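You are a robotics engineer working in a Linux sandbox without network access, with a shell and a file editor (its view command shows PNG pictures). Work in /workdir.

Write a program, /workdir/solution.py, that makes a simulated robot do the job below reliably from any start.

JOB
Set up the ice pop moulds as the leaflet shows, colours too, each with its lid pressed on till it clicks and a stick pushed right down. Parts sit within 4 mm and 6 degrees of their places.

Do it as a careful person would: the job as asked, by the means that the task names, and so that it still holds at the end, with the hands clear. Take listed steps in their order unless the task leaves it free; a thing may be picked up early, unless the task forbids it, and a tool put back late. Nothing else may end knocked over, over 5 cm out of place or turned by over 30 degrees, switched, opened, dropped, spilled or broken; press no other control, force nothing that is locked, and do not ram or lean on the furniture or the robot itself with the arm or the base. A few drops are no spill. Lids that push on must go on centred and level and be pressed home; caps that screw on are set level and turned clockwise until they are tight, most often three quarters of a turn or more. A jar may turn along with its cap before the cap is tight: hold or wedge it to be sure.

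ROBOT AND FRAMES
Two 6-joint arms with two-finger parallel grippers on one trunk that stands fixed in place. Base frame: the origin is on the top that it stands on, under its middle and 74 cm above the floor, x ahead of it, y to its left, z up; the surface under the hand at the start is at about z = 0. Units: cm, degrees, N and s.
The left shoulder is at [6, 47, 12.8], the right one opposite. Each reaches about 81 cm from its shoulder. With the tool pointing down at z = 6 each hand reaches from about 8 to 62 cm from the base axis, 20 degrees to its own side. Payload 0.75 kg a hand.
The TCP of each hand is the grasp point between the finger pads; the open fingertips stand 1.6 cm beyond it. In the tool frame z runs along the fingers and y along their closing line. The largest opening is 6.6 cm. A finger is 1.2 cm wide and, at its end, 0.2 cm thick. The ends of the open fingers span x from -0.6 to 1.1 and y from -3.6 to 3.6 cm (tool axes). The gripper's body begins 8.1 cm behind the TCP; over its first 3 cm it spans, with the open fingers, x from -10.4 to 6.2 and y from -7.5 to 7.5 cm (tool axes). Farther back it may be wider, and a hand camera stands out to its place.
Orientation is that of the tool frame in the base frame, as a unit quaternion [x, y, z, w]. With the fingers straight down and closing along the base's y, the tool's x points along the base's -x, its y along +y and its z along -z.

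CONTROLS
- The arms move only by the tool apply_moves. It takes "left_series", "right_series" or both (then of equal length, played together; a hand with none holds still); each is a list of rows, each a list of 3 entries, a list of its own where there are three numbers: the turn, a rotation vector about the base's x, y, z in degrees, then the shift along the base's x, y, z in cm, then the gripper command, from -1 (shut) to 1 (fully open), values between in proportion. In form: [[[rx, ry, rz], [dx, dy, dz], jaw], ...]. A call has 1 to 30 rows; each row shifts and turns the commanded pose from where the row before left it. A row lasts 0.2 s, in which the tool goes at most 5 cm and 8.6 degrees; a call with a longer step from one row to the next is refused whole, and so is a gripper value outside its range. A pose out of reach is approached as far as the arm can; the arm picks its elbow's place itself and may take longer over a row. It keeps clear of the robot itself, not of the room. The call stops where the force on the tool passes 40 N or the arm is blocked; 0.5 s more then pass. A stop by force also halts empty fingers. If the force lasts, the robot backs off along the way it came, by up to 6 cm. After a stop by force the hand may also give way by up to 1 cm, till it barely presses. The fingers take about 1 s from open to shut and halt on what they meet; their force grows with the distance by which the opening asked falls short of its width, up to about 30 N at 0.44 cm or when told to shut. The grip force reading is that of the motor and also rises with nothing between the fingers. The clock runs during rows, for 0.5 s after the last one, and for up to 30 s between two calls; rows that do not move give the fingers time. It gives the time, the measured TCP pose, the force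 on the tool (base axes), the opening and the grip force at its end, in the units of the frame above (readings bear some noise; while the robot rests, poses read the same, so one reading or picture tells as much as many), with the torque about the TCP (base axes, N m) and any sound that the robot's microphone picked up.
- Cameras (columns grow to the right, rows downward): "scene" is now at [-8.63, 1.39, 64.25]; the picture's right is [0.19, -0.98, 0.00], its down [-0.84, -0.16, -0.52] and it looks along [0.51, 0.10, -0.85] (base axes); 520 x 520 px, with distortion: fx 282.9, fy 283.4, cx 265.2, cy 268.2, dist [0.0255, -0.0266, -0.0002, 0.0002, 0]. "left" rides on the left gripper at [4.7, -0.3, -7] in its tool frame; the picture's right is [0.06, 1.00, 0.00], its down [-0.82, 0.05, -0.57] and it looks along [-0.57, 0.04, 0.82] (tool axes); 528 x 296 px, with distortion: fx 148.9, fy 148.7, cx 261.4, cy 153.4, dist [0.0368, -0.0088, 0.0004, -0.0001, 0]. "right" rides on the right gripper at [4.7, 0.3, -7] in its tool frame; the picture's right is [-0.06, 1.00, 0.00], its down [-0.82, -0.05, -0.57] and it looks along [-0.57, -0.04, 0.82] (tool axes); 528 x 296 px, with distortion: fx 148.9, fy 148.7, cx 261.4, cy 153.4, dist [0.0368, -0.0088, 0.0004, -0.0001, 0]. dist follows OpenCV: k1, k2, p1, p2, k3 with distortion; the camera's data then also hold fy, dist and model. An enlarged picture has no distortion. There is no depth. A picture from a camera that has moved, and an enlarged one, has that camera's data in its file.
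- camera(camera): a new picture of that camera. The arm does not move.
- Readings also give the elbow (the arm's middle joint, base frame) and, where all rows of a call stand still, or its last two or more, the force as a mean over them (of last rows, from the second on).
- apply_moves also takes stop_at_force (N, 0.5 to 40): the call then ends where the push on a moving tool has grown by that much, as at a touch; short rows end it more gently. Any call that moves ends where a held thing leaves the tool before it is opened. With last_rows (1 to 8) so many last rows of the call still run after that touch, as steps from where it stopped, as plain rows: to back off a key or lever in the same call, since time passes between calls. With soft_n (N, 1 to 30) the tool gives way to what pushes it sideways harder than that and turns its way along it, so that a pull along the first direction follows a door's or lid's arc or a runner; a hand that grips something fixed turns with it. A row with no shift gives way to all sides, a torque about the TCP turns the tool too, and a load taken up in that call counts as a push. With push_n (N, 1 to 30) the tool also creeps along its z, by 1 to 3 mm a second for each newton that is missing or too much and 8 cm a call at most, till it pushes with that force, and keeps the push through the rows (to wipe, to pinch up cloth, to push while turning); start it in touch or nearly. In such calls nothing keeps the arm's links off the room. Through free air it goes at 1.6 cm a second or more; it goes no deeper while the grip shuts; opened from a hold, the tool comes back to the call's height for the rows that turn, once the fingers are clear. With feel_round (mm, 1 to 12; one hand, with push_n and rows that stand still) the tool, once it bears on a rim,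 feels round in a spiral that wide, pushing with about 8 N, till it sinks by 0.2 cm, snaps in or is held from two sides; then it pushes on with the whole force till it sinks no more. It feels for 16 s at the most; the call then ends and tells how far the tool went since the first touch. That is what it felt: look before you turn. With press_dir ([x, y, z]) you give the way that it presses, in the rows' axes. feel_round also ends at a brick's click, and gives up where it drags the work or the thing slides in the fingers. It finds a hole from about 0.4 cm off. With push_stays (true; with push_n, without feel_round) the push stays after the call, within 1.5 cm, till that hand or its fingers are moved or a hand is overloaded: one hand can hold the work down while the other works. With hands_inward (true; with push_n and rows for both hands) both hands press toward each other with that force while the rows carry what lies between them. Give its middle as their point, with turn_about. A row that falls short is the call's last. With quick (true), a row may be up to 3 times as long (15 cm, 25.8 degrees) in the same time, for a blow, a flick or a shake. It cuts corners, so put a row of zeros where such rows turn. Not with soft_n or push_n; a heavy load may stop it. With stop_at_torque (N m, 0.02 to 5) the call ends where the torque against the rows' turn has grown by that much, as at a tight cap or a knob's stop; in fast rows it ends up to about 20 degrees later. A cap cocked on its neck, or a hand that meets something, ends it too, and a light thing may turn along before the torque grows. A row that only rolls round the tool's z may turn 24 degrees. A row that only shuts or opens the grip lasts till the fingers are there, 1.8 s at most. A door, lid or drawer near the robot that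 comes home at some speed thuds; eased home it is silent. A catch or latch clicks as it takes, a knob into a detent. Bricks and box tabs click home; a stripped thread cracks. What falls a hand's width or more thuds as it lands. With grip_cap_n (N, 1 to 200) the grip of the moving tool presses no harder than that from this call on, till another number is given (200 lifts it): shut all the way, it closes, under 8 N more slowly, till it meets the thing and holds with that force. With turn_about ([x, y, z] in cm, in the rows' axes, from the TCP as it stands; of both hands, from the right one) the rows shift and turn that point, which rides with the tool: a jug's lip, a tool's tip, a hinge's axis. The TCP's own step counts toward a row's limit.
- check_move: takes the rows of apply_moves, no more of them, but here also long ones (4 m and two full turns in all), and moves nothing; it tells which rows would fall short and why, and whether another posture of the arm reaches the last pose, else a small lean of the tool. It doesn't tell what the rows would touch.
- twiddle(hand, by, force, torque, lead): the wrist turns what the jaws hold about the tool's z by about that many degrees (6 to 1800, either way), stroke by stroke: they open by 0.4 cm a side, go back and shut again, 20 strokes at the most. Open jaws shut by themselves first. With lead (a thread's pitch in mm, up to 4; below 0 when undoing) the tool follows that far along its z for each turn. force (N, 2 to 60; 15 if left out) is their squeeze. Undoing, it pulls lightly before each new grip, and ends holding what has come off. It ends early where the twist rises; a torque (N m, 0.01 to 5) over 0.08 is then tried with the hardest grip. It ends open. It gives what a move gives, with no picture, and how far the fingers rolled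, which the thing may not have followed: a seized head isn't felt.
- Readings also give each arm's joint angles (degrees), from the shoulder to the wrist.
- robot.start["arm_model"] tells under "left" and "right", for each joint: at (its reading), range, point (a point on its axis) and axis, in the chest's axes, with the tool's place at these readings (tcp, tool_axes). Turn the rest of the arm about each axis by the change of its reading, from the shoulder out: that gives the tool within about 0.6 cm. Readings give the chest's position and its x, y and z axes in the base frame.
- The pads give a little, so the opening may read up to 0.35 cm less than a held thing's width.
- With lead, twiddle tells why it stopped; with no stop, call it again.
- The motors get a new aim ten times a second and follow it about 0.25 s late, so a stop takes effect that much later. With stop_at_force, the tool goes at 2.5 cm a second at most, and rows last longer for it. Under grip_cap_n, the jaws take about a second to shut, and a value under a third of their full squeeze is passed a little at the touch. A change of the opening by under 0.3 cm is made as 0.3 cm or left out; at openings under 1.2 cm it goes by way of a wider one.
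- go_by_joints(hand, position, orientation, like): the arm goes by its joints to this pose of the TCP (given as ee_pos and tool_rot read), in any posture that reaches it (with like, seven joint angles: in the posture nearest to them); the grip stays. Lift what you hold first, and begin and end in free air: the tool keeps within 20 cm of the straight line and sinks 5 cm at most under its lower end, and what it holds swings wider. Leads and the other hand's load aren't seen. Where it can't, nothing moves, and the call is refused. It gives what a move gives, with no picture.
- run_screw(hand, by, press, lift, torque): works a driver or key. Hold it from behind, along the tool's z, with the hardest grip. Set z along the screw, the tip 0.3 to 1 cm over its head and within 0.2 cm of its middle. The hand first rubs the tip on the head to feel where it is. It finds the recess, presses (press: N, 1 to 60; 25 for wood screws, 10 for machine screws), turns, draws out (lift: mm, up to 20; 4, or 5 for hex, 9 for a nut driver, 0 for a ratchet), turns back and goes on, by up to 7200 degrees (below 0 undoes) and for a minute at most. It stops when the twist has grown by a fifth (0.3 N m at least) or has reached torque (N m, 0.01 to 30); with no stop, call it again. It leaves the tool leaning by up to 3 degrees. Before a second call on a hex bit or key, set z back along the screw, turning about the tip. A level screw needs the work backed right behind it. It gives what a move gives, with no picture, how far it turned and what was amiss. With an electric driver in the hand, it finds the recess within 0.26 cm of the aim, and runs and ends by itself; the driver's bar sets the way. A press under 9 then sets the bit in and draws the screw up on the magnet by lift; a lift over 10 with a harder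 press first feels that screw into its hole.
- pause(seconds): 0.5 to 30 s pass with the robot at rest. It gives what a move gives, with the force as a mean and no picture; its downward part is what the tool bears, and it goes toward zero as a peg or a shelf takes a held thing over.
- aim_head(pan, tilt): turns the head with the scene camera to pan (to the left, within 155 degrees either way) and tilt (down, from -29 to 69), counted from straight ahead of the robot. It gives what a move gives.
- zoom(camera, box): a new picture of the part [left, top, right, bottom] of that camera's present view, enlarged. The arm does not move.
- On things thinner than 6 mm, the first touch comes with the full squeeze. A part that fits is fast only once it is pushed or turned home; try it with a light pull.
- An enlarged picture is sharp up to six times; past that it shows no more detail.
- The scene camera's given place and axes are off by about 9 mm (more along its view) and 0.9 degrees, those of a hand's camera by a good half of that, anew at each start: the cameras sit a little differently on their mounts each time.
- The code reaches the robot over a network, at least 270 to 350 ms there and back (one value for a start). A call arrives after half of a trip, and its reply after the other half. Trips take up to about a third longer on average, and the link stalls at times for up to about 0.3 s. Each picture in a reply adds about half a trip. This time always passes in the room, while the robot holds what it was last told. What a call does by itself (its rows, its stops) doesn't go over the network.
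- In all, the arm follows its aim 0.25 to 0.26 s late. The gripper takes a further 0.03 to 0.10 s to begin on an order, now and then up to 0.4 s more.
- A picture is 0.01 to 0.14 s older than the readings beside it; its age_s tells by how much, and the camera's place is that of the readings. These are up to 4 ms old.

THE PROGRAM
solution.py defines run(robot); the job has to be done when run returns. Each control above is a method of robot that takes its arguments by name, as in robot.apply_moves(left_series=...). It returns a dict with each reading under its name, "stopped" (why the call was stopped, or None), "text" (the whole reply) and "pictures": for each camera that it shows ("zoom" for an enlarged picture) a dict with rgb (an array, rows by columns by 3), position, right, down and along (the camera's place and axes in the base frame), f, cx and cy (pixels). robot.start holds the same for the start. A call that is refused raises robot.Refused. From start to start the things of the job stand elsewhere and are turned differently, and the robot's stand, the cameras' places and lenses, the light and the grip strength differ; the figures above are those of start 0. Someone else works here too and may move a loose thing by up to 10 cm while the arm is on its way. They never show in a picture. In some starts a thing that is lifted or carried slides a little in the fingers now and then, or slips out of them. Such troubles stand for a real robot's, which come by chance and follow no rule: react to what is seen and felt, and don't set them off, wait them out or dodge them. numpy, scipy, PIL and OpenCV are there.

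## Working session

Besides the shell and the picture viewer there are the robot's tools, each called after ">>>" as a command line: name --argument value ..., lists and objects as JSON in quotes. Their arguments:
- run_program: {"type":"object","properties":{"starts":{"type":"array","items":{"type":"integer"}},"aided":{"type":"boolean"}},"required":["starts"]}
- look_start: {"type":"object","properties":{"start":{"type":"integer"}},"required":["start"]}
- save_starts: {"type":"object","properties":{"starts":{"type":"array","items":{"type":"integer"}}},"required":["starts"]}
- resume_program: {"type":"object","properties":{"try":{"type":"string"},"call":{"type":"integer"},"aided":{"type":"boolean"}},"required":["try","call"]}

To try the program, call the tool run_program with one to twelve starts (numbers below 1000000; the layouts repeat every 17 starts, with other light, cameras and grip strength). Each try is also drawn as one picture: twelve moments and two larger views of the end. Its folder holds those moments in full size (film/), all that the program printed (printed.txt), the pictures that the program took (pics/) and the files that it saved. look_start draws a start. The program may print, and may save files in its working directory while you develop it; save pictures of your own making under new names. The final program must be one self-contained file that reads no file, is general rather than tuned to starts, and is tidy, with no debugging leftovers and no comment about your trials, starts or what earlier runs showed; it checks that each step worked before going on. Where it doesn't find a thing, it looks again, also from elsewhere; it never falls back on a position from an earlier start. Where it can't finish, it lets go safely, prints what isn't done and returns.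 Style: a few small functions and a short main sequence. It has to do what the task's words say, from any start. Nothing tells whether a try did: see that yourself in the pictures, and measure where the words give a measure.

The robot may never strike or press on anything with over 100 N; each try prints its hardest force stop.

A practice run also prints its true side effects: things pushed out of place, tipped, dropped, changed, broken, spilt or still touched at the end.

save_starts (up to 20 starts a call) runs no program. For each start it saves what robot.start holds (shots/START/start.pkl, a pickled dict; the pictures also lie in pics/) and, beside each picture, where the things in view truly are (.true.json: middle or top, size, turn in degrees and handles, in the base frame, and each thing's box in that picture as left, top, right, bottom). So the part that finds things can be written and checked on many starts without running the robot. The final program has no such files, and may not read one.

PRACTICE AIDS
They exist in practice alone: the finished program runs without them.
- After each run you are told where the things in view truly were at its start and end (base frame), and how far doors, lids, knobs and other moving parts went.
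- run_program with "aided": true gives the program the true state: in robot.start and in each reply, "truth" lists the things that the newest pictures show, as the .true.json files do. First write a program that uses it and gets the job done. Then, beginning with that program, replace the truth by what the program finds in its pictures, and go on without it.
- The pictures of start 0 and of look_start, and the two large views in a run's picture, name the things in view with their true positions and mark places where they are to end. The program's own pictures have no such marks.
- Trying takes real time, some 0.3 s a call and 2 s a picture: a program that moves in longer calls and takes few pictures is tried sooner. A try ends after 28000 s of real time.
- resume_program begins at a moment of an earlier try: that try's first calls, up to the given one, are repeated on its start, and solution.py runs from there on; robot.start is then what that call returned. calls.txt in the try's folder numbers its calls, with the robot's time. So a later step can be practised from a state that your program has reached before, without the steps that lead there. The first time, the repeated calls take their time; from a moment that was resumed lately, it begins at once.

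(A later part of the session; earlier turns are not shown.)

```bash
cd /workdir; cat src/c_*.py src/d_*.py
```

```text
# ---------------------------------------------------------------- pictures

HUES = {"blue": (215, 16, 32, 0.25, 0.5), "pink": (341, 12, 26, 0.3, 0.5), "green": (110, 28, 55, 0.25, 0.5),
        "yellow": (46, 9, 18, 0.6, 0.78), "wood": (38, 6, 14, 0.2, 0.32), "brown": (22, 12, 18, 0.25, 0.35)}
COLOURS, BACKDROPS = ("pink", "green", "yellow"), ("brown", "blue", "white", "black")
OPPONENTS = np.float32([[0.33, 2, 0.8], [0.33, -2, 0.8], [0.33, 0, -1.6]])  # brightness, red - green, yellow - blue


def likeness(rgb, colour):
    """How well each pixel has the colour, from 0 to 1."""
    h, s, v = cv2.split(cv2.cvtColor(rgb / 255, cv2.COLOR_RGB2HSV))
    if colour in ("white", "steel"):
        return ramp(s, 0.38, 0.22) * ramp(v, 0.14, 0.26)
    if colour == "black":
        return ramp(v, 0.3, 0.17) * ramp(s * v, 0.09, 0.05)
    hue, near, far, pale, full = HUES[colour]
    if colour == "wood":
        h = h + 3 * ramp(v, 0.55, 0.75)
    match = ramp(abs((h - hue + 180) % 360 - 180), far, near) * ramp(s, pale, full) * ramp(v, 0.04, 0.12)
    return match * ramp(s, 0.85, 0.72) if colour == "wood" else match


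def white_balance(picture):
    """The gains that give the table top its usual tint and brightness."""
    view = View(picture, np.ones(3, np.float32))
    u = view.pixels(np.mgrid[8:56, -40:41, 0:1].reshape(3, -1).T)
    column, row = u[view.shows(u)].astype(int).T
    samples = view.rgb[row, column][None]
    samples = samples[likeness(samples, "brown") > 0.5]
    usual = np.float32([120, 82, 58])
    return usual / np.median(samples, axis=0) if len(samples) > 100 else np.ones(3, np.float32)


class View:
    """A picture with its lens and the pose T of its camera."""

    def __init__(self, picture, gains, camera=None):
        self.rgb, self.camera = picture["rgb"] * gains, camera
        self.size = np.array(self.rgb.shape[1::-1])
        self.focal = np.array([picture["f"], picture.get("fy", picture["f"])])
        self.centre = np.array([picture["cx"], picture["cy"]])
        self.dist = picture.get("dist", np.zeros(5))
        u, _, v = np.linalg.svd(np.array([picture["right"], picture["down"], picture["along"]]).T)
        self.T = self.read = pose(u @ v, picture["position"])

    def pixels(self, points):
        Q = put(inv(self.T), points)
        x = Q[..., :2] / np.maximum(Q[..., 2:], 0.1)
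        r2 = np.minimum((x * x).sum(-1, keepdims=True), 5)
        k1, k2, p1, p2 = self.dist[:4]
        x = x * (1 + k1 * r2 + k2 * r2 * r2 + 2 * (x @ [p2, p1])[..., None]) + r2 * [p2, p1]
        return x * self.focal + self.centre

    def rays(self, pixels):
        x = (np.asarray(pixels) - self.centre) / self.focal
        r2 = (x * x).sum(-1, keepdims=True)
        return unit(np.concatenate([x, 1 + self.dist[0] * r2 + self.dist[1] * r2 * r2], -1) @ self.T[:3, :3].T)

    def ground(self, pixel, z):
        """The point at height z that the pixel shows."""
        ray = self.rays(pixel)
        return self.T[:3, 3] + ray * (z - self.T[2, 3]) / min(ray[2], -0.02)

    def shows(self, pixels, border=4):
        return (pixels > border).all(-1) & (pixels < self.size - 1 - border).all(-1)

    def paint(self, part, image, value, scale=1, origin=0):
        for solid in part.shape.solids:
            points = ((self.pixels(put(part.T, solid)) + 0.5) * scale - 0.5 - origin) * 16
            cv2.fillConvexPoly(image, cv2.convexHull(np.clip(points, -1e5, 1e5).astype(np.int32)), value, shift=4)
        return image


def hidden(eye, points, others, margin=0.1):
    """Which points lie behind or in one of the other parts."""
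    blocked = np.zeros(len(points), bool)
    for other in others:
        back = inv(other.T @ other.shape.frame)
        start, rays = put(back, eye), put(back, points) - put(back, eye)
        t = (other.shape.boxes + [[-margin], [margin]] - start)[:, :, None] / (rays + 1e-9)
        enter, leave = t.min(1).max(-1), t.max(1).min(-1)
        blocked |= ((enter < leave) & (leave > 0) & (enter < 1 - 4.5 * max(margin, 0) / norm(rays, axis=1))).any(0)
    return blocked


def outline(view, part, others=(), count=260):
    """Visible points of the part's silhouette, with their pixels and outward directions in the picture."""
    A, B = put(part.T, part.shape.edges[:, 0]), put(part.T, part.shape.edges[:, 1])
    N1, N2 = part.shape.edges[:, 2] @ part.T[:3, :3].T, part.shape.edges[:, 3] @ part.T[:3, :3].T
    eye, along = view.T[:3, 3], view.T[:3, 2]
    keep = (((eye - A) * N1).sum(1) * ((eye - A) * N2).sum(1) < 0) & (np.maximum(A @ along, B @ along) > eye @ along + 1)
    A, B, N = A[keep], B[keep], (N1 + N2)[keep]
    lengths = np.minimum(norm(view.pixels(A) - view.pixels(B), axis=1), 800)
    ends = np.cumsum(lengths)
    t = np.arange(1, lengths.sum(), 2.5)
    i = np.searchsorted(ends, t)
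    P = B[i] + (A[i] - B[i]) * ((ends[i] - t) / lengths[i])[:, None]
    keep = np.flatnonzero(view.shows(view.pixels(P)) & ((P - eye) @ along > 1))
    keep = keep[np.linspace(0, len(keep), min(len(keep), count), endpoint=False).astype(int)]
    keep = keep[~hidden(eye, P[keep], [o for o in others if o is not part])]
    if part.shape is SHAPES["fallen lid"]:
        keep = keep[~hidden(eye, P[keep], [part], -0.06)]
    P, run, N = P[keep], unit(B - A)[i[keep]], N[i[keep]]
    out = unit(np.cross(P - eye, run))
    out *= np.sign((out * N).sum(1))[:, None]
    u = view.pixels(P)
    d = unit(view.pixels(P + 0.01 * run) - u)[:, ::-1] * [1, -1]
    return P, u, d * np.sign((d * (view.pixels(P + 0.01 * out) - u)).sum(1))[:, None]


def find_edges(view, u, d, colour, reach):
    """The offsets along d of the likeliest edges, their weights, and where the robot is not in the way."""
    t = np.arange(-reach - 4, reach + 5)
    line, across = u[:, None] + d[:, None] * t[:, None], d[:, None, ::-1] * [1, -1]
    profile = sum(cv2.remap(view.rgb, (line + k * across).astype(np.float32), None, cv2.INTER_LINEAR,
                            borderMode=cv2.BORDER_REPLICATE) for k in (-2, -1, 0, 1, 2)) / 5
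    like, dark = likeness(profile, colour), likeness(profile, "black") * (colour != "black") > 0.6
    if colour in COLOURS:  # the moulds are glossy and take on the tints of what is round them
        like = np.maximum(like, 0.8 * (1 - np.maximum.reduce([likeness(profile, c) for c in BACKDROPS])))
    inside = np.maximum(like[:, 1:-7], (like[:, :-8] + like[:, 2:-6]) / 2)
    contrast = inside - (like[:, 6:-2] + like[:, 7:-1] + like[:, 8:]) / 3
    slope = norm(gaussian_filter1d(profile @ OPPONENTS, 0.9, axis=1, order=1), axis=2)
    before, peak, after = slope[:, 3:-5], slope[:, 4:-4], slope[:, 5:-3]
    sharpness = peak / (gaussian_filter1d(profile.mean(2), 2, axis=1)[:, 4:-4] + 25)
    weight = ramp(sharpness, 0.015, 0.05) * (0.5 + 0.5 * ramp(contrast, 0, 0.6))
    weight *= (peak >= before) * (peak > after) * ~(dark[:, 8:] & (contrast < 0.3))
    offset = t[4:-4] + np.clip((after - before) / (2 * (2 * peak - before - after) + 1e-6), -0.5, 0.5)
    best = np.argsort(-weight * (1 + sharpness), axis=1)[:, :5]
    free = ~(dark[:, reach] | dark[:, reach + 8])
    return np.take_along_axis(offset, best, 1), np.take_along_axis(weight, best, 1), free


def edge_data(views, parts, others, frame, reach):
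    """The edges near all outline points, and how these points move in the pictures with the frame."""
    data = [(np.zeros((0, 6)), np.zeros((0, 5)), np.zeros((0, 5)), np.zeros(0, bool))]
    for view, part in itertools.product(views, parts):
        P, u, d = outline(view, part, others + parts)
        if len(P):
            axes = frame[:3, :3].T[:, None]
            steps = np.r_[axes + 0 * P, np.radians(np.cross(axes, P - frame[:3, 3]))]
            J = ((view.pixels(P + 1e-3 * steps) - u) * d).sum(-1).T * 1e3
            data.append((J, *find_edges(view, u, d, part.colour, reach)))
    return [np.concatenate(column) for column in zip(*data)]


Fit = collections.namedtuple("Fit", "motion share count visible spread")


def fit(views, parts, pivot, sigma, reaches, others=()):
    """The motion of the parts, about the pivot and of about the size sigma, that lays their outlines on the pictures;
    the share and the number of the visible outline points that then lie on an edge; the motion's covariance."""
    x, sigma, others = np.zeros(6), np.array(sigma) + 1e-6, [o for o in others if o not in parts]
    play = 2 if parts[0].kind == "row" else 1  # its sticks lean a little, each in its own way
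    starts = np.r_[np.zeros((1, 6)), np.random.default_rng(0).normal(size=(23, 6)) * sigma]
    for reach in reaches:
        frame = pivot @ twist(x)
        J, offsets, weights, free = edge_data(views, [p.at(frame @ inv(pivot) @ p.T) for p in parts], others, frame, reach)
        steps = starts * min(1, 0.4 * reach / max(np.sqrt(((starts @ J.T) ** 2).sum() / (24 * len(J) + 1)), 1))
        for scale in np.geomspace(0.3 * reach + 0.5, 0.02 * reach + 0.9 * play, 7):
            pull = weights ** 2 * np.exp(-0.5 * ((offsets - (steps @ J.T)[..., None]) / scale) ** 2)
            pull /= (pull.sum(-1, keepdims=True) + 0.1) * (2 + 0.2 * reach) ** 2
            H = (J.T * pull.sum(-1)[:, None]) @ J + np.diag(sigma ** -2)
            steps = np.linalg.solve(H, ((pull * offsets).sum(-1) @ J - x / sigma ** 2)[..., None])[..., 0]
        support = (weights * np.exp(-0.5 * ((offsets - (steps @ J.T)[..., None]) / (1.5 * scale)) ** 4)).max(-1, initial=0)
        best = np.argmax(support.sum(1) - 0.004 * len(J) * (((x + steps) / sigma) ** 2).sum(1))
        x, support = untwist(twist(x) @ twist(steps[best])), support[best]
    visible = (free | (support > 0.3)).sum()
    return Fit(pivot @ twist(x) @ inv(pivot), support.sum() / max(visible, 1), support.sum(), visible, inv(H[best]))


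def track(views, parts, sigma, others=(), pivot=None, least=0.55):
    """Moves the parts, which may be off by about sigma, to where the pictures show them; tells whether they do."""
    pivot = parts[0].T if pivot is None else pivot
    reaches = [int(r * min(views[0].focal[0], 700) / 300 + 2) for r in (20, 12, 6, 2)]
    best, rng = Fit(np.eye(4), 0, 0, 0, None), np.random.default_rng(0)
    for spread in [0] + [1.5] * 4 + [2.5] * 6:
        nudge = pivot @ twist(rng.normal(size=6) * sigma * spread) @ inv(pivot)
        moved = [p.at(nudge @ p.T) for p in parts]
        found = fit(views, moved, nudge @ pivot, sigma, reaches, [o for o in others if o not in parts])
        if found.count >= max(20, 1.1 * best.count) and found.share > best.share + 0.1:
            best = found._replace(motion=found.motion @ nudge)
        if best.share > 0.7:
            break
    for part in parts if best.share >= least else ():
        part.T = best.motion @ part.T
    return best.share >= least


def explained(view, parts, colour):
    """Where known parts may give the picture that colour; the seated ones can have others lying on them."""
    mask = np.zeros(view.rgb.shape[:2], np.uint8)
    for part in sorted(parts, key=lambda p: (p.kind != "stand", not p.seat, corners(p)[:, 2].max())):
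        view.paint(part, mask, int(part.colour == colour or not (part.seat or part.kind == "rack")))
    return mask


def scan(view, guesses, radius, known):
    """Slides each guess's silhouette over the picture; gives its best score, and the pixel of its middle there."""
    kind, colour = guesses[0].kind, guesses[0].colour
    outer = 2 * guesses[0].shape.radius * view.focal[0] / norm(guesses[0].middle - view.T[:3, 3])
    scale = min(1, {"row": 200, "stick": 110}.get(kind, 55) / outer)
    like, behind = likeness(view.rgb, colour), likeness(view.rgb, "black")
    for part in known:
        view.paint(part, behind, 1)
    gain = np.where(explained(view, known, colour), np.float32(-0.3), 2 * like - 1 + 0.6 * (1 - like) * behind)
    pad, r = 400, int(radius * scale) + 1
    gain = np.pad(cv2.resize(gain, None, fx=scale, fy=scale, interpolation=cv2.INTER_AREA), pad, constant_values=-0.3)
    scores, pixels = np.full(len(guesses), -1e6), view.pixels([part.middle for part in guesses])
    for i, part in enumerate(guesses):
        u = view.pixels(put(part.T, part.shape.corners)) * scale
        low, high = np.floor(u.min(0)).astype(int) - 3, np.ceil(u.max(0)).astype(int) + 3
        if min(low) - r >= -pad and (high + r + pad <= gain.shape[::-1]).all():
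            mask = view.paint(part, np.zeros((high - low)[::-1], np.float32), 1, scale, low)
            mask -= 0.4 * (cv2.dilate(mask, np.ones((5, 5))) - mask)
            window = gain[pad + low[1] - r:pad + high[1] + r, pad + low[0] - r:pad + high[0] + r]
            _, scores[i], _, where = cv2.minMaxLoc(cv2.matchTemplate(window, mask, cv2.TM_CCORR))
            pixels[i] += (np.array(where) - r) / scale
    return scores, pixels


def blobs(mask, least):
    """The middles and extents of the mask's patches, the largest first."""
    _, _, stats, middles = cv2.connectedComponentsWithStats(mask.astype(np.uint8))
    order = 1 + np.argsort(-stats[1:, 4])
    return [(middles[i], stats[i, :4]) for i in order if stats[i, 4] >= least]


# ---------------------------------------------------------------- the table and what is on it

STOCK = [("holder", "blue", 1), ("leaflet", "white", 1), ("stand", "steel", 1), *[("mould", c, 2) for c in COLOURS],
         ("row", "wood", 1), ("stick", "wood", 6), ("lid", "white", 6)]
FLAT = [1, 1, 0.05, 0, 0, 6]


class Cell:
    """The robot's link, its latest readings, and the parts that are known."""

    def __init__(self, robot):
        self.robot, self.readings, self.parts, self.heard = robot, robot.start, [], ""
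        self.gains = {name: white_balance(p) for name, p in robot.start["pictures"].items()}
        self.scene_error, self.overview, self.tried = np.eye(4), None, []
        self.arms = [Arm(self, "left"), Arm(self, "right")]
        self.fixtures = [Part("pole", "black", np.eye(4))]
        self.fixtures += [Part("foot", "black", shift(*arm.shoulder[:2])) for arm in self.arms]

    def all(self, kind, placed=None):
        return [p for p in self.parts if p.kind == kind and placed in (None, bool(p.seat))]

    def count(self, kind, colour):
        return sum(p.colour == colour for p in self.all(kind))

    def one(self, kind):
        if not self.all(kind):
            raise Trouble(f"the {kind} is not to be seen")
        return self.all(kind)[0]

    def assembly(self):
        return [p for p in self.parts if p.seat or p.kind == "stand"]

    def add(self, part, seat=None):
        self.forget(part)
        self.parts.append(part)
        part.seat, part.depth = seat, seat.depth if seat else 0
        if seat and part.kind == "lid":
            seat.support.shape = SHAPES["covered"]

    def forget(self, part):
        self.parts = [p for p in self.parts if p is not part]

    def picture(self, camera):
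        return View(self.robot.camera(camera=camera)["pictures"][camera], self.gains[camera], camera)

    def scene(self):
        self.overview = self.picture("scene")
        self.overview.T = self.overview.T @ self.scene_error
        return self.overview

    def zoom(self, whole, points, margin=6):
        """An enlarged picture of the points, from where the whole one was taken."""
        u = whole.pixels(points)
        low, high = np.maximum(u.min(0) - margin, 0), np.minimum(u.max(0) + margin, whole.size)
        half = whole.size / 2 * np.clip(((high - low) / whole.size).max(), 1 / 6, 1)
        middle = np.clip((low + high) / 2, half, whole.size - half)
        reply = self.robot.zoom(camera=whole.camera, box=[int(v) for v in np.r_[middle - half, middle + half]])
        view = View(reply["pictures"]["zoom"], self.gains[whole.camera], whole.camera)
        view.T = whole.T
        return view


def centred(part, middle):
    return part.at(shift(*middle - part.middle) @ part.T)


def resting(kind, colour, middle):
    """A part that stands on the table with its middle at the point, turned in all ways."""
    angles = range(-150, -29, 6) if kind == "leaflet" else range(0, 180, 15 if kind in ("mould", "lid") else 6)
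    return [centred(Part(kind, colour, turn("z", angle)), middle) for angle in angles]


def match(view, guesses, radius, sigma, others):
    """The guess that, shifted by up to the radius in pixels, fits the picture best; None if none fits."""
    best, most, reaches = None, 30, (14, 9, 5, 3, 3)
    scores, pixels = scan(view, guesses, radius, others)
    order = np.argsort(-scores)[:3 + len(guesses) // 10]
    guesses = [centred(guesses[i], view.ground(pixels[i], guesses[i].middle[2])) for i in order]
    if guesses[0].kind == "row":  # it also fits fairly well one stick farther along
        guesses, reaches = [p.at(p.T @ shift(x)) for p in guesses for x in (0, -PITCH, PITCH)], (14, 9, 9)
    for guess in guesses:
        found = fit([view], [guess], shift(*guess.T[:3, 3]), sigma, reaches, others)
        if found.share > 0.55 and found.count * found.share > most:
            best, most = guess.at(found.motion @ guess.T), found.count * found.share
            best.view = view
    return best


def identify(cell, whole, kind, colour, pixel, size, sigma=FLAT):
    """The part, standing on the table, that a patch of its colour in the whole picture shows; or None."""
    guesses = resting(kind, colour, whole.ground(pixel, SHAPES[kind].middle[2]))
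    view = cell.zoom(whole, corners(*guesses, margin=PITCH * (kind == "row")))
    return match(view, guesses, 0.4 * size * view.focal[0] / whole.focal[0], sigma, cell.parts)


def evidence(whole, kind, colour):
    """How much each pixel looks like a part of that kind, from 0 to 1."""
    rgb = cv2.GaussianBlur(whole.rgb, (3, 3), 0.6)
    like = likeness(rgb, colour)
    if colour == "white":
        like *= whole.rgb.min(2) > 95
    if colour == "wood":  # thin, and lighter than the table's grain
        lighter = cv2.morphologyEx(np.log(rgb[..., 1] + 8), cv2.MORPH_TOPHAT, np.ones((11, 11)))
        like = np.sqrt(like) * ramp(lighter, 0, 0.4)
    if kind in ("row", "leaflet"):
        like = cv2.morphologyEx(like, cv2.MORPH_OPEN, np.ones((2, 2)))
        like = cv2.morphologyEx(like, cv2.MORPH_CLOSE, np.ones((13, 13) if kind == "row" else (5, 5)))
    return like


def patches(cell, whole, kind, colour, like):
    """The patches that no known part explains and that may show one of that kind, the likeliest first."""
    mask = (like > 0.5) & (1 - cv2.dilate(explained(whole, cell.parts, colour), np.ones((5, 5))))
    mask = cv2.morphologyEx(mask, cv2.MORPH_OPEN, np.ones((2, 2) if kind == "stick" else (3, 3)))
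    ranked = []
    for pixel, extent in blobs(mask, 14):
        point = whole.ground(pixel, min(SHAPES[kind].middle[2], 8))
        size = max(extent[2:]) * norm(point - whole.T[:3, 3]) / whole.focal[0] / (1.7 * SHAPES[kind].radius)
        if -12 < point[0] < 95 and abs(point[1]) < 80 and norm(point[:2]) > 7.5 and 0.3 < size < 2.6:
            left, top, width, height = extent
            ranked.append((abs(np.log(size)) - 3 * like[top:top + height, left:left + width].max(), pixel, extent))
    return [item[1:] for item in sorted(ranked, key=lambda item: item[0])]


def search(cell, whole, kind, colour, number, recognise):
    """Looks for parts of a kind among the patches of their colour, till there are enough."""
    like = evidence(whole, kind, colour)
    for _ in range(number - cell.count(kind, colour) + 4):
        found = patches(cell, whole, kind, colour, like)
        if not found or cell.count(kind, colour) >= number:
            return
        pixel, (left, top, width, height) = found[0]
        part = recognise(cell, whole, kind, colour, pixel, max(width, height))
        if part:
            cell.parts.append(part)
        else:
            like[top:top + height, left:left + width] = 0


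def missing(cell):
    stock = [entry for entry in STOCK if entry[0] != ("row" if cell.all("rack") else "stick")]
    return [(kind, colour, number) for kind, colour, number in stock if cell.count(kind, colour) < number]


def still_there(cell, part, least=0.45):
    """Whether the scene camera shows the part where it is thought to be, as far as it can see that place."""
    view = cell.zoom(cell.overview, corners(part, margin=1.5))
    found = fit([view], [part], part.T, [0.4, 0.4, 0.1, 1, 1, 3], (14, 9, 5, 4), cell.parts)
    print("   still there", part, round(found.share, 2), found.visible)
    return found.share > least or found.visible < 30


def follow_group(cell, mark, group, swing):
    """Moves parts that belong together to where the scene camera shows their mark, if that has been moved."""
    view = cell.zoom(cell.overview, corners(mark, margin=8))
    guesses = [mark.at(mark.T @ turn("z", angle)) for angle in range(-swing, swing + 1, 6)]
    radius = 11 * view.focal[0] / norm(mark.middle - view.T[:3, 3])
    found = match(view, guesses, radius, FLAT, [p for p in cell.parts if p not in group])
    print("   group", mark, found and untwist(inv(mark.T) @ found.T))
    if found and norm(corners(found) - corners(mark), axis=1).max() > 0.7:
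        motion = upright(found.T @ inv(mark.T))
        for part in group:
            part.T = motion @ part.T


def racked(cell):
    """The sticks that stand in the rack."""
    return [p for p in cell.all("stick", False) if not p.astray]


def unpack_row(cell):
    """Replaces the row, once it is found, by the rack and the single sticks."""
    for row in cell.all("row"):
        cell.parts.remove(row)
        cell.parts += [Part("rack", "brown", row.T)]
        cell.parts += [Part("stick", "wood", row.T @ shift(x, 0, RACK_FLOOR)) for x in RACK_SLOTS]


def level(cell, whole):
    """Corrects the height and tilt of the scene camera so that the parts that it shows stand on the table."""
    parts = [p for p in cell.parts if p.kind in ("holder", "stand", "mould", "lid")]
    fits = [fit([p.view], [p], p.T, [4, 4, 4, 4, 4, 6], (7, 4, 3, 3), cell.parts) for p in parts]
    seen = [(f.motion @ p.T, inv(np.linalg.cholesky(f.spread[2:5, 2:5]))) for p, f in zip(parts, fits)]

    def corrected(x):
        return whole.T @ inv(cell.scene_error) @ twist(x) @ inv(whole.T)

    def misfits(x):
        M = corrected(x)
        return np.concatenate([x / 0.7] + [3 * weight @ untwist(inv(upright(M @ T)) @ M @ T)[2:5] for T, weight in seen])

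    x = least_squares(misfits, np.zeros(6), loss="soft_l1").x
    pixels = [whole.pixels(p.middle) for p in cell.parts]
    whole.T, cell.scene_error = corrected(x) @ whole.T, twist(x)
    for part, pixel in zip(cell.parts, pixels):
        part.T, part.view.T = upright(part.T), whole.T
        part.T[:3, 3] += whole.ground(pixel, part.middle[2]) - part.middle
        reaches = (9, 9) if part.kind == "row" else (9, 5, 3)
        part.T = upright(fit([part.view], [part], part.T, FLAT, reaches, cell.parts).motion @ part.T)


def survey(cell):
    """Finds the parts in the picture of the scene camera."""
    whole = cell.scene()
    for sigma in ([1, 1, 1.2, 0.7, 0.7, 6], FLAT):
        for entry in missing(cell):
            search(cell, whole, *entry, functools.partial(identify, sigma=sigma))
        level(cell, whole)
    unpack_row(cell)
```

```bash
cd /workdir; cat src/e_*.py src/f_*.py
```

```text
# ---------------------------------------------------------------- the arms

UPPER, BEND, FORE, HAND = 30.594, 11.31, 30.0, 19.97
LIMITS = np.array([[-172, -100, 5, -172, 12, -172], [172, 68, 145, 172, 124, 172]])
FRICTION = np.array([0.22, 0.38, 0.25, 0.06, 0.06, 0.18])
ERRORS = np.array([2, 0.7, 0.7, 4, 4, 4] + [0.7] * 3 + [0.35] * 3 + [1.2, 1.2, 0.3, 0.15, 0.15, 1])
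PARKED = np.array([160, -25, 110, 0, 95, 60])


class Trouble(Exception):
    """A step did not work."""


def sag(q):
    """How far the aim has to lie off the joint angles to bear the arm's weight."""
    upper, fore = np.sin(np.radians([q[1] + BEND, q[1] + q[2]]))
    return np.array([0, -1.1 * (upper + 0.6 * fore), -0.35 * fore, 0, 0, 0])


def between(a, b, step):
    return list(np.linspace(a, b, int(abs(b - a).max() / step) + 2)[1:])


class Arm:
    """Joint angles q are meant as read; errors holds what the joints, the camera and the foot are off by."""

    def __init__(self, cell, name):
        self.cell, self.name, self.side = cell, name, 1 if name == "right" else -1
        self.shoulder = np.add(cell.readings["arm_model"][name]["point"][1], cell.readings["chest position"])
        self.lens = View(cell.readings["pictures"][name], 1, name)
        self.mount = inv(self.read()) @ self.lens.T
        self.errors, self.play, self.opening = np.zeros(18), np.zeros(6), 6.6
        self.aim = self.q + sag(self.q)
        self.fingers, self.seen_from = np.eye(4), self.q
        self.held = self.grasp = self.grip = None

    def reading(self, name):
        return np.array(self.cell.readings[f"{self.name}_{name}"])

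    def read(self):
        return pose(Rotation.from_quat(self.reading("tool_rot")).as_matrix(), self.reading("ee_pos"))

    @property
    def q(self):
        return self.angles(self.read())

    @property
    def parked(self):
        return abs(self.q - PARKED).max() < 6

    def links(self, q):
        """The frames of the shoulder, elbow, wrist and tool of a faultless arm."""
        shoulder = shift(*self.shoulder) @ turn("z", self.side * q[0]) @ turn("y", q[1] + BEND)
        elbow = shoulder @ shift(z=UPPER) @ turn("y", q[2] - BEND)
        wrist = elbow @ shift(z=FORE) @ turn("z", self.side * q[3]) @ turn("y", q[4])
        return shoulder, elbow, wrist, wrist @ shift(z=HAND) @ turn("z", self.side * q[5])

    def angles(self, T, spare=0.01):
        """The inverse of links; a pose is drawn in toward the shoulder till the arm has that much length to spare."""
        x, y, z = T[:3, 3] - HAND * T[:3, 2] - self.shoulder
        out = min(np.hypot(x, y), np.sqrt(max((UPPER + FORE - spare) ** 2 - z * z, 0)))
        d2, waist = out * out + z * z, np.degrees(np.arctan2(y, x))
        elbow = np.arccos(np.clip((d2 - UPPER ** 2 - FORE ** 2) / (2 * UPPER * FORE), -1, 1))
        upper = np.arctan2(out, z) - np.arctan2(FORE * np.sin(elbow), UPPER + FORE * np.cos(elbow))
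        upper, elbow = np.degrees([upper, elbow])
        M = inv(turn("z", waist) @ turn("y", upper + elbow)) @ T
        roll, pitch, spin = np.degrees([np.arctan2(M[1, 2], M[0, 2]), np.arccos(np.clip(M[2, 2], -1, 1)),
                                        np.arctan2(M[2, 1], -M[2, 0])])
        return np.array([self.side * waist, upper - BEND, elbow + BEND, self.side * roll, pitch, self.side * spin])

    def tool(self, q=None):
        """Where the fingers truly are."""
        return twist(self.errors[12:]) @ self.links((self.q if q is None else q) + self.errors[:6])[3] @ self.fingers

    def eye(self, q=None):
        return self.tool(q) @ inv(self.fingers) @ self.mount @ twist(self.errors[6:12])

    def solve(self, T, spare=0.45):
        return self.angles(inv(twist(self.errors[12:])) @ T @ inv(self.fingers), spare) - self.errors[:6]

    def reaches(self, T):
        q = self.solve(T, 0.01)
        return q[2] > BEND + 15 and (q > LIMITS[0]).all() and (q < LIMITS[1]).all()

    def rows(self, path):
        """Rows for a path of joint angles, each joint's aim leading by its friction."""
        rows, last = [], self.aim - sag(self.aim) - self.play
        for q in path:
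            self.play = np.clip(self.play + 10 * (q - last), -FRICTION, FRICTION)
            A, B = self.links(self.aim)[3], self.links(q + sag(q) + self.play)[3]
            spin, step = untwist(B @ inv(A))[3:], B[:3, 3] - A[:3, 3]
            n = int(max(norm(spin) / 8, norm(step) / 4.5)) + 1
            rows += [[list(spin / n), list(step / n), self.opening / 3.3 - 1]] * n
            last, self.aim = q, q + sag(q) + self.play
        return rows

    def play_rows(self, rows, **options):
        """Plays the rows; tells why the arm stopped, if it did."""
        for i in range(0, len(rows), 30):
            reply = self.cell.robot.apply_moves(**{self.name + "_series": rows[i:i + 30]}, **options)
            self.cell.readings = reply
            self.cell.heard += reply.get("heard") or ""
            if reply["stopped"] or "out of reach" in reply["text"]:
                break
        self.aim = self.q + sag(self.q) + self.play
        if self.held:
            self.held.T = self.tool() @ self.grip
            if not self.grips(self.grasp.width) or "left the tool" in (reply["stopped"] or ""):
                self.cell.forget(self.held)
                lost, self.held = self.held, None
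                raise Trouble(f"the {lost} has slipped out of the fingers")
        return reply["stopped"]

    def follow(self, path):
        stopped = self.play_rows(self.rows(path))
        if stopped or gap(self.tool(), self.tool(path[-1]))[0] > 5:
            raise Trouble(f"the {self.name} arm did not get through: {stopped or 'it fell short'}")

    def feel(self, T, force, step):
        """Goes straight to T; tells whether nothing was in the way."""
        return not self.play_rows(self.rows(self.line(T, step)), stop_at_force=force)

    def advance(self, T, force, step):
        """Like feel; but as friction also stops the arm, it goes on for as long as it gets nearer."""
        left = np.inf
        while not self.feel(T, force, step):
            left, before = gap(self.tool(), T)[0], left
            if left > before - 0.3:
                return False
        return True

    def press(self, force, rows=6):
        self.play_rows([self.still()] * rows, push_n=force, press_dir=[0, 0, -1])

    def feel_round(self, force, width):
        self.play_rows([self.still()] * 3, push_n=force, press_dir=[0, 0, -1], feel_round=width)

    def ease(self):
        """Takes back a push."""
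        self.press(1, 9)

    def move(self, goal):
        self.follow(self.line(goal, 0.7))
        self.settle(goal, 0.7)

    def rise(self, height):
        self.move(shift(z=height) @ self.tool())

    def take(self, part, grasp, pose_in_tool):
        """Notes how the part lies in the fingers, which centre and square it."""
        slack = untwist(pose_in_tool @ grasp.T) * [1, 0, 1, 0, 1, 0]
        self.held, self.grasp, self.grip = part, grasp, twist(slack) @ inv(grasp.T)

    def still(self):
        return [[0, 0, 0], [0, 0, 0], self.opening / 3.3 - 1]

    def line(self, T, step=1.0):
        """The joint angles along the straight way to T."""
        start = self.tool()
        x = untwist(inv(start) @ T)
        n = int(max(norm(x[:3]), norm(x[3:]) / 4) / step) + 1
        return [self.solve(start @ twist(x * (i + 1) / n)) for i in range(n)]

    def settle(self, T, within=0.07):
        """Makes up for what the soft joints fall short of T by."""
        for _ in range(5):
            distance, angle = gap(self.tool(), T)
            if distance < within and angle < 6 * within:
                break
            self.follow(self.line(T))

    def jaws(self, opening, **options):
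        self.opening = min(opening, 6.6)
        self.play_rows([self.still()] * 3, **options)
        return self.reading("grip_width")

    def grips(self, width):
        """Whether there is something of that width between the shut fingers."""
        return max(width - 0.4, 0.04) < self.reading("grip_width") < width + 0.2

    @property
    def other(self):
        return next(arm for arm in self.cell.arms if arm is not self)

    def look(self, points=None):
        """A picture from the hand, enlarged to the points if there are any."""
        self.lens.T = self.eye()
        view = self.cell.picture(self.name) if points is None else self.cell.zoom(self.lens, points)
        self.seen_from = self.angles(view.read @ inv(self.mount))
        view.T = self.eye(self.seen_from)
        return view


# ---------------------------------------------------------------- room to move

def balls(arm, q, opening):
    """Centres and radii of balls that fill the hand and the forearm; the fingers come first."""
    y = opening / 2
    rods = [[(0.45 * i, j * (y + 0.25), 1.35, 0.25), (1.2 * i, j * (y + 1.9), -6, 1.9)] for i in (-1, 1) for j in (-1, 1)]
    rods += [[(0, -5.2, -10, 2.9), (0, 5.2, -10, 2.9)], [(0, 0, -11, 3), (-7.3, 0, -11, 3.7)],
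             [(2, 0, -9.5, 1.5), (*arm.mount[:3, 3] + [0.3, 0, -0.4], 1.7)], [(0, 0, -12, 3.2), (0, 0, -HAND, 4.5)]]
    _, elbow, wrist, tool = arm.links(q + arm.errors[:6])
    rods.append([(0, 0, -HAND, 5), (*put(inv(tool), elbow[:3, 3]), 4)])
    spheres = np.concatenate([np.linspace(*rod, 7) for rod in rods])
    return put(arm.tool(q), spheres[:, :3]), spheres[:, 3]


def distances(points, obstacles, table=True):
    """How far each point is from the nearest obstacle or the table."""
    nearest = points[:, 2] if table else np.inf
    for part in obstacles:
        local, boxes = put(inv(part.T @ part.shape.frame), points), part.shape.boxes[:, :, None]
        beyond = np.maximum(boxes[:, 0] - local, local - boxes[:, 1])
        nearest = np.minimum(nearest, (norm(np.maximum(beyond, 0), axis=2) + np.minimum(beyond.max(2), 0)).min(0))
    return nearest


def apart(first, second):
    """The least room between two sets of balls."""
    return (norm(first[0][:, None] - second[0], axis=2) - first[1][:, None] - second[1]).min()


def clearance(cell, arm, path, ignore=(), opening=None, finger_bonus=0.0):
    """The least room round the arm at each posture of the path."""
    centres, radii = zip(*[balls(arm, q, opening or arm.opening) for q in path])
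    obstacles = [p for p in cell.parts + cell.fixtures if p not in ignore and p is not arm.held]
    room = distances(np.concatenate(centres), obstacles).reshape(len(path), -1) - radii
    room[:, :28] += finger_bonus
    return room.min(1)


def load_clearance(cell, arm, path):
    """The least room round the held part along the path."""
    if not arm.held:
        return np.full(len(path), np.inf)
    low, high = arm.held.shape.corners.min(0), arm.held.shape.corners.max(0)
    grid = np.stack(np.meshgrid(*[np.linspace(a, b, int((b - a) / 3) + 2) for a, b in zip(low, high)]), -1)
    points = np.concatenate([put(arm.tool(q) @ arm.grip, grid.reshape(-1, 3)) for q in path])
    obstacles = [p for p in cell.parts + cell.fixtures if p is not arm.held]
    return distances(points, obstacles).reshape(len(path), -1).min(1)


def raised(arm, q, height, out):
    """The posture in which the hand and its load are over the height, and no farther out than given."""
    T = arm.tool(q)
    low = min(T[2, 3] - 2, put(T @ arm.grip, arm.held.shape.corners)[:, 2].min() if arm.held else np.inf)
    radial = (T[:3, 3] - arm.shoulder)[:2]
    inward = -unit(radial) * max(norm(radial) - out, 0)
    return np.clip(arm.solve(shift(*inward, max(height - low, 0)) @ T, 1.2), *LIMITS)


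def leeway(cell, arm, path):
    """By how much the arm and its load keep clearer of everything than is asked along the path, and the least room."""
    room = np.minimum(clearance(cell, arm, path), load_clearance(cell, arm, path))
    if not arm.other.parked:
        other = balls(arm.other, arm.other.q, arm.other.reading("grip_width"))
        room = np.minimum(room, [apart(balls(arm, q, arm.opening), other) for q in path])
    places = np.array([arm.tool(q)[:3, 3] for q in path])
    asked = np.minimum(*[room[end] - 0.2 + 0.3 * norm(places - places[end], axis=1) for end in (0, -1)])
    return (room - np.minimum(asked, 3)).min(), room.min()


def travel(cell, arm, goal):
    """Takes the arm to the joint angles by the lowest and shortest clear way; the other arm is parked if it is idle."""
    if goal is not PARKED and not arm.other.held:
        park(cell, arm.other)
    start, options = arm.q, []
    for height, out in itertools.product((0, 11, 16, 22, 30), (90, 44, 32)):
        stops = [start, raised(arm, start, height, 90), raised(arm, start, height, out),
                 raised(arm, goal, height, out), raised(arm, goal, height, 90), goal]
        path = [q for a, b in zip(stops, stops[1:]) if abs(a - b).max() > 0.01 for q in between(a, b, 3)] or [goal]
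        options.append((*leeway(cell, arm, path), path))
        if options[-1][0] >= 0:
            break
    _, least, path = max(options, key=lambda option: option[0])
    if least < -0.3:
        raise Trouble("no clear way for the arm")
    arm.follow(path[:-1][::2] + [goal])


def park(cell, arm):
    """Takes the arm out of the way; a load stays over the table."""
    if not arm.parked:
        travel(cell, arm, np.r_[10, PARKED[1:]] if arm.held else PARKED)


def pointing(position, yaw, lean=0):
    """A tool pose: fingers down, leaning toward the yaw, with the camera on the near and lower side."""
    return shift(*position) @ turn("z", yaw) @ turn("y", 180 - lean)


# ---------------------------------------------------------------- first look and calibration

def clear_view(cell):
    """Swings both arms out of the picture, drawn in and high over what is not known yet."""
    for arm in cell.arms:
        folded = np.r_[arm.q[0], PARKED[1:]]
        arm.follow(between(arm.q, folded, 5) + between(folded, PARKED, 6))


def locate_eye(cell, arm, view, spread):
    """The hand camera's pose and its weight, from the parts that it sees; None where they do not fit."""
    marks = [p for p in cell.parts if p.kind in ("holder", "mould", "lid")]
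    guesses = np.random.default_rng(0).normal(size=(25 if spread else 4, 6)) * [0, 0, 0, 4, 4, 3] * (spread or 0.5)
    expected = view.T
    for guess in [np.zeros(6), *guesses]:
        view.T = expected @ twist(guess)
        found = fit([view], marks, view.T, [1.5, 1.5, 1.5, 4, 4, 4], (20, 12, 7, 4, 3), cell.parts)
        if found.share > 0.7 and found.count > 120:
            view.T = inv(found.motion) @ view.T
            return view.T, inv(np.linalg.cholesky(found.spread + np.diag([0.05] * 3 + [0.1] * 3) ** 2))


def calibrate(cell, arm):
    """Finds the arm's errors by looking at the parts from several postures."""
    sightings, views = [], []

    def misfits(errors):
        arm.errors = errors
        return np.concatenate([errors / ERRORS] + [weight @ untwist(inv(T) @ arm.eye(q)) for q, T, weight in sightings])

    for out, waist, yaw, lean in [(40, 55, 0, 0), (40, 55, 60, 0), (44, 50, 0, 30), (44, 50, -55, 20), (40, 45, -70, -15),
                                  (28, 35, 0, -15), (28, 50, 70, 15), (34, 65, 20, 25), (44, 65, -30, 0)]:
        place = put(shift(*arm.shoulder[:2]) @ turn("z", arm.side * waist), [out, 0, 19])
        goal = arm.solve(pointing(place, arm.side * (waist + yaw), lean))
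        if clearance(cell, arm, [goal]).min() < 4:
            continue
        travel(cell, arm, goal)
        views.append(arm.look())
        seen = locate_eye(cell, arm, views[-1], not sightings)
        if seen:
            sightings.append((arm.seen_from, *seen))
            arm.errors = least_squares(misfits, arm.errors, loss="soft_l1").x
    print(arm.name, len(sightings), arm.errors, misfits(arm.errors)[18:].std())
    if len(sightings) < 5:
        raise Trouble(f"the {arm.name} hand's camera does not make out the parts")
    view, fingers = views[0], Part("fingers", "black", arm.tool())
    view.T, view.rgb = arm.eye(), 0.6 * np.median([v.rgb for v in views], axis=0)
    track([view], [fingers], [0.3, 0.3, 0.3, 0.2, 0.2, 0.2])
    arm.fingers = shift(*put(inv(arm.tool()), fingers.T[:3, 3]))
    print("   fingers", arm.fingers[:3, 3])
```

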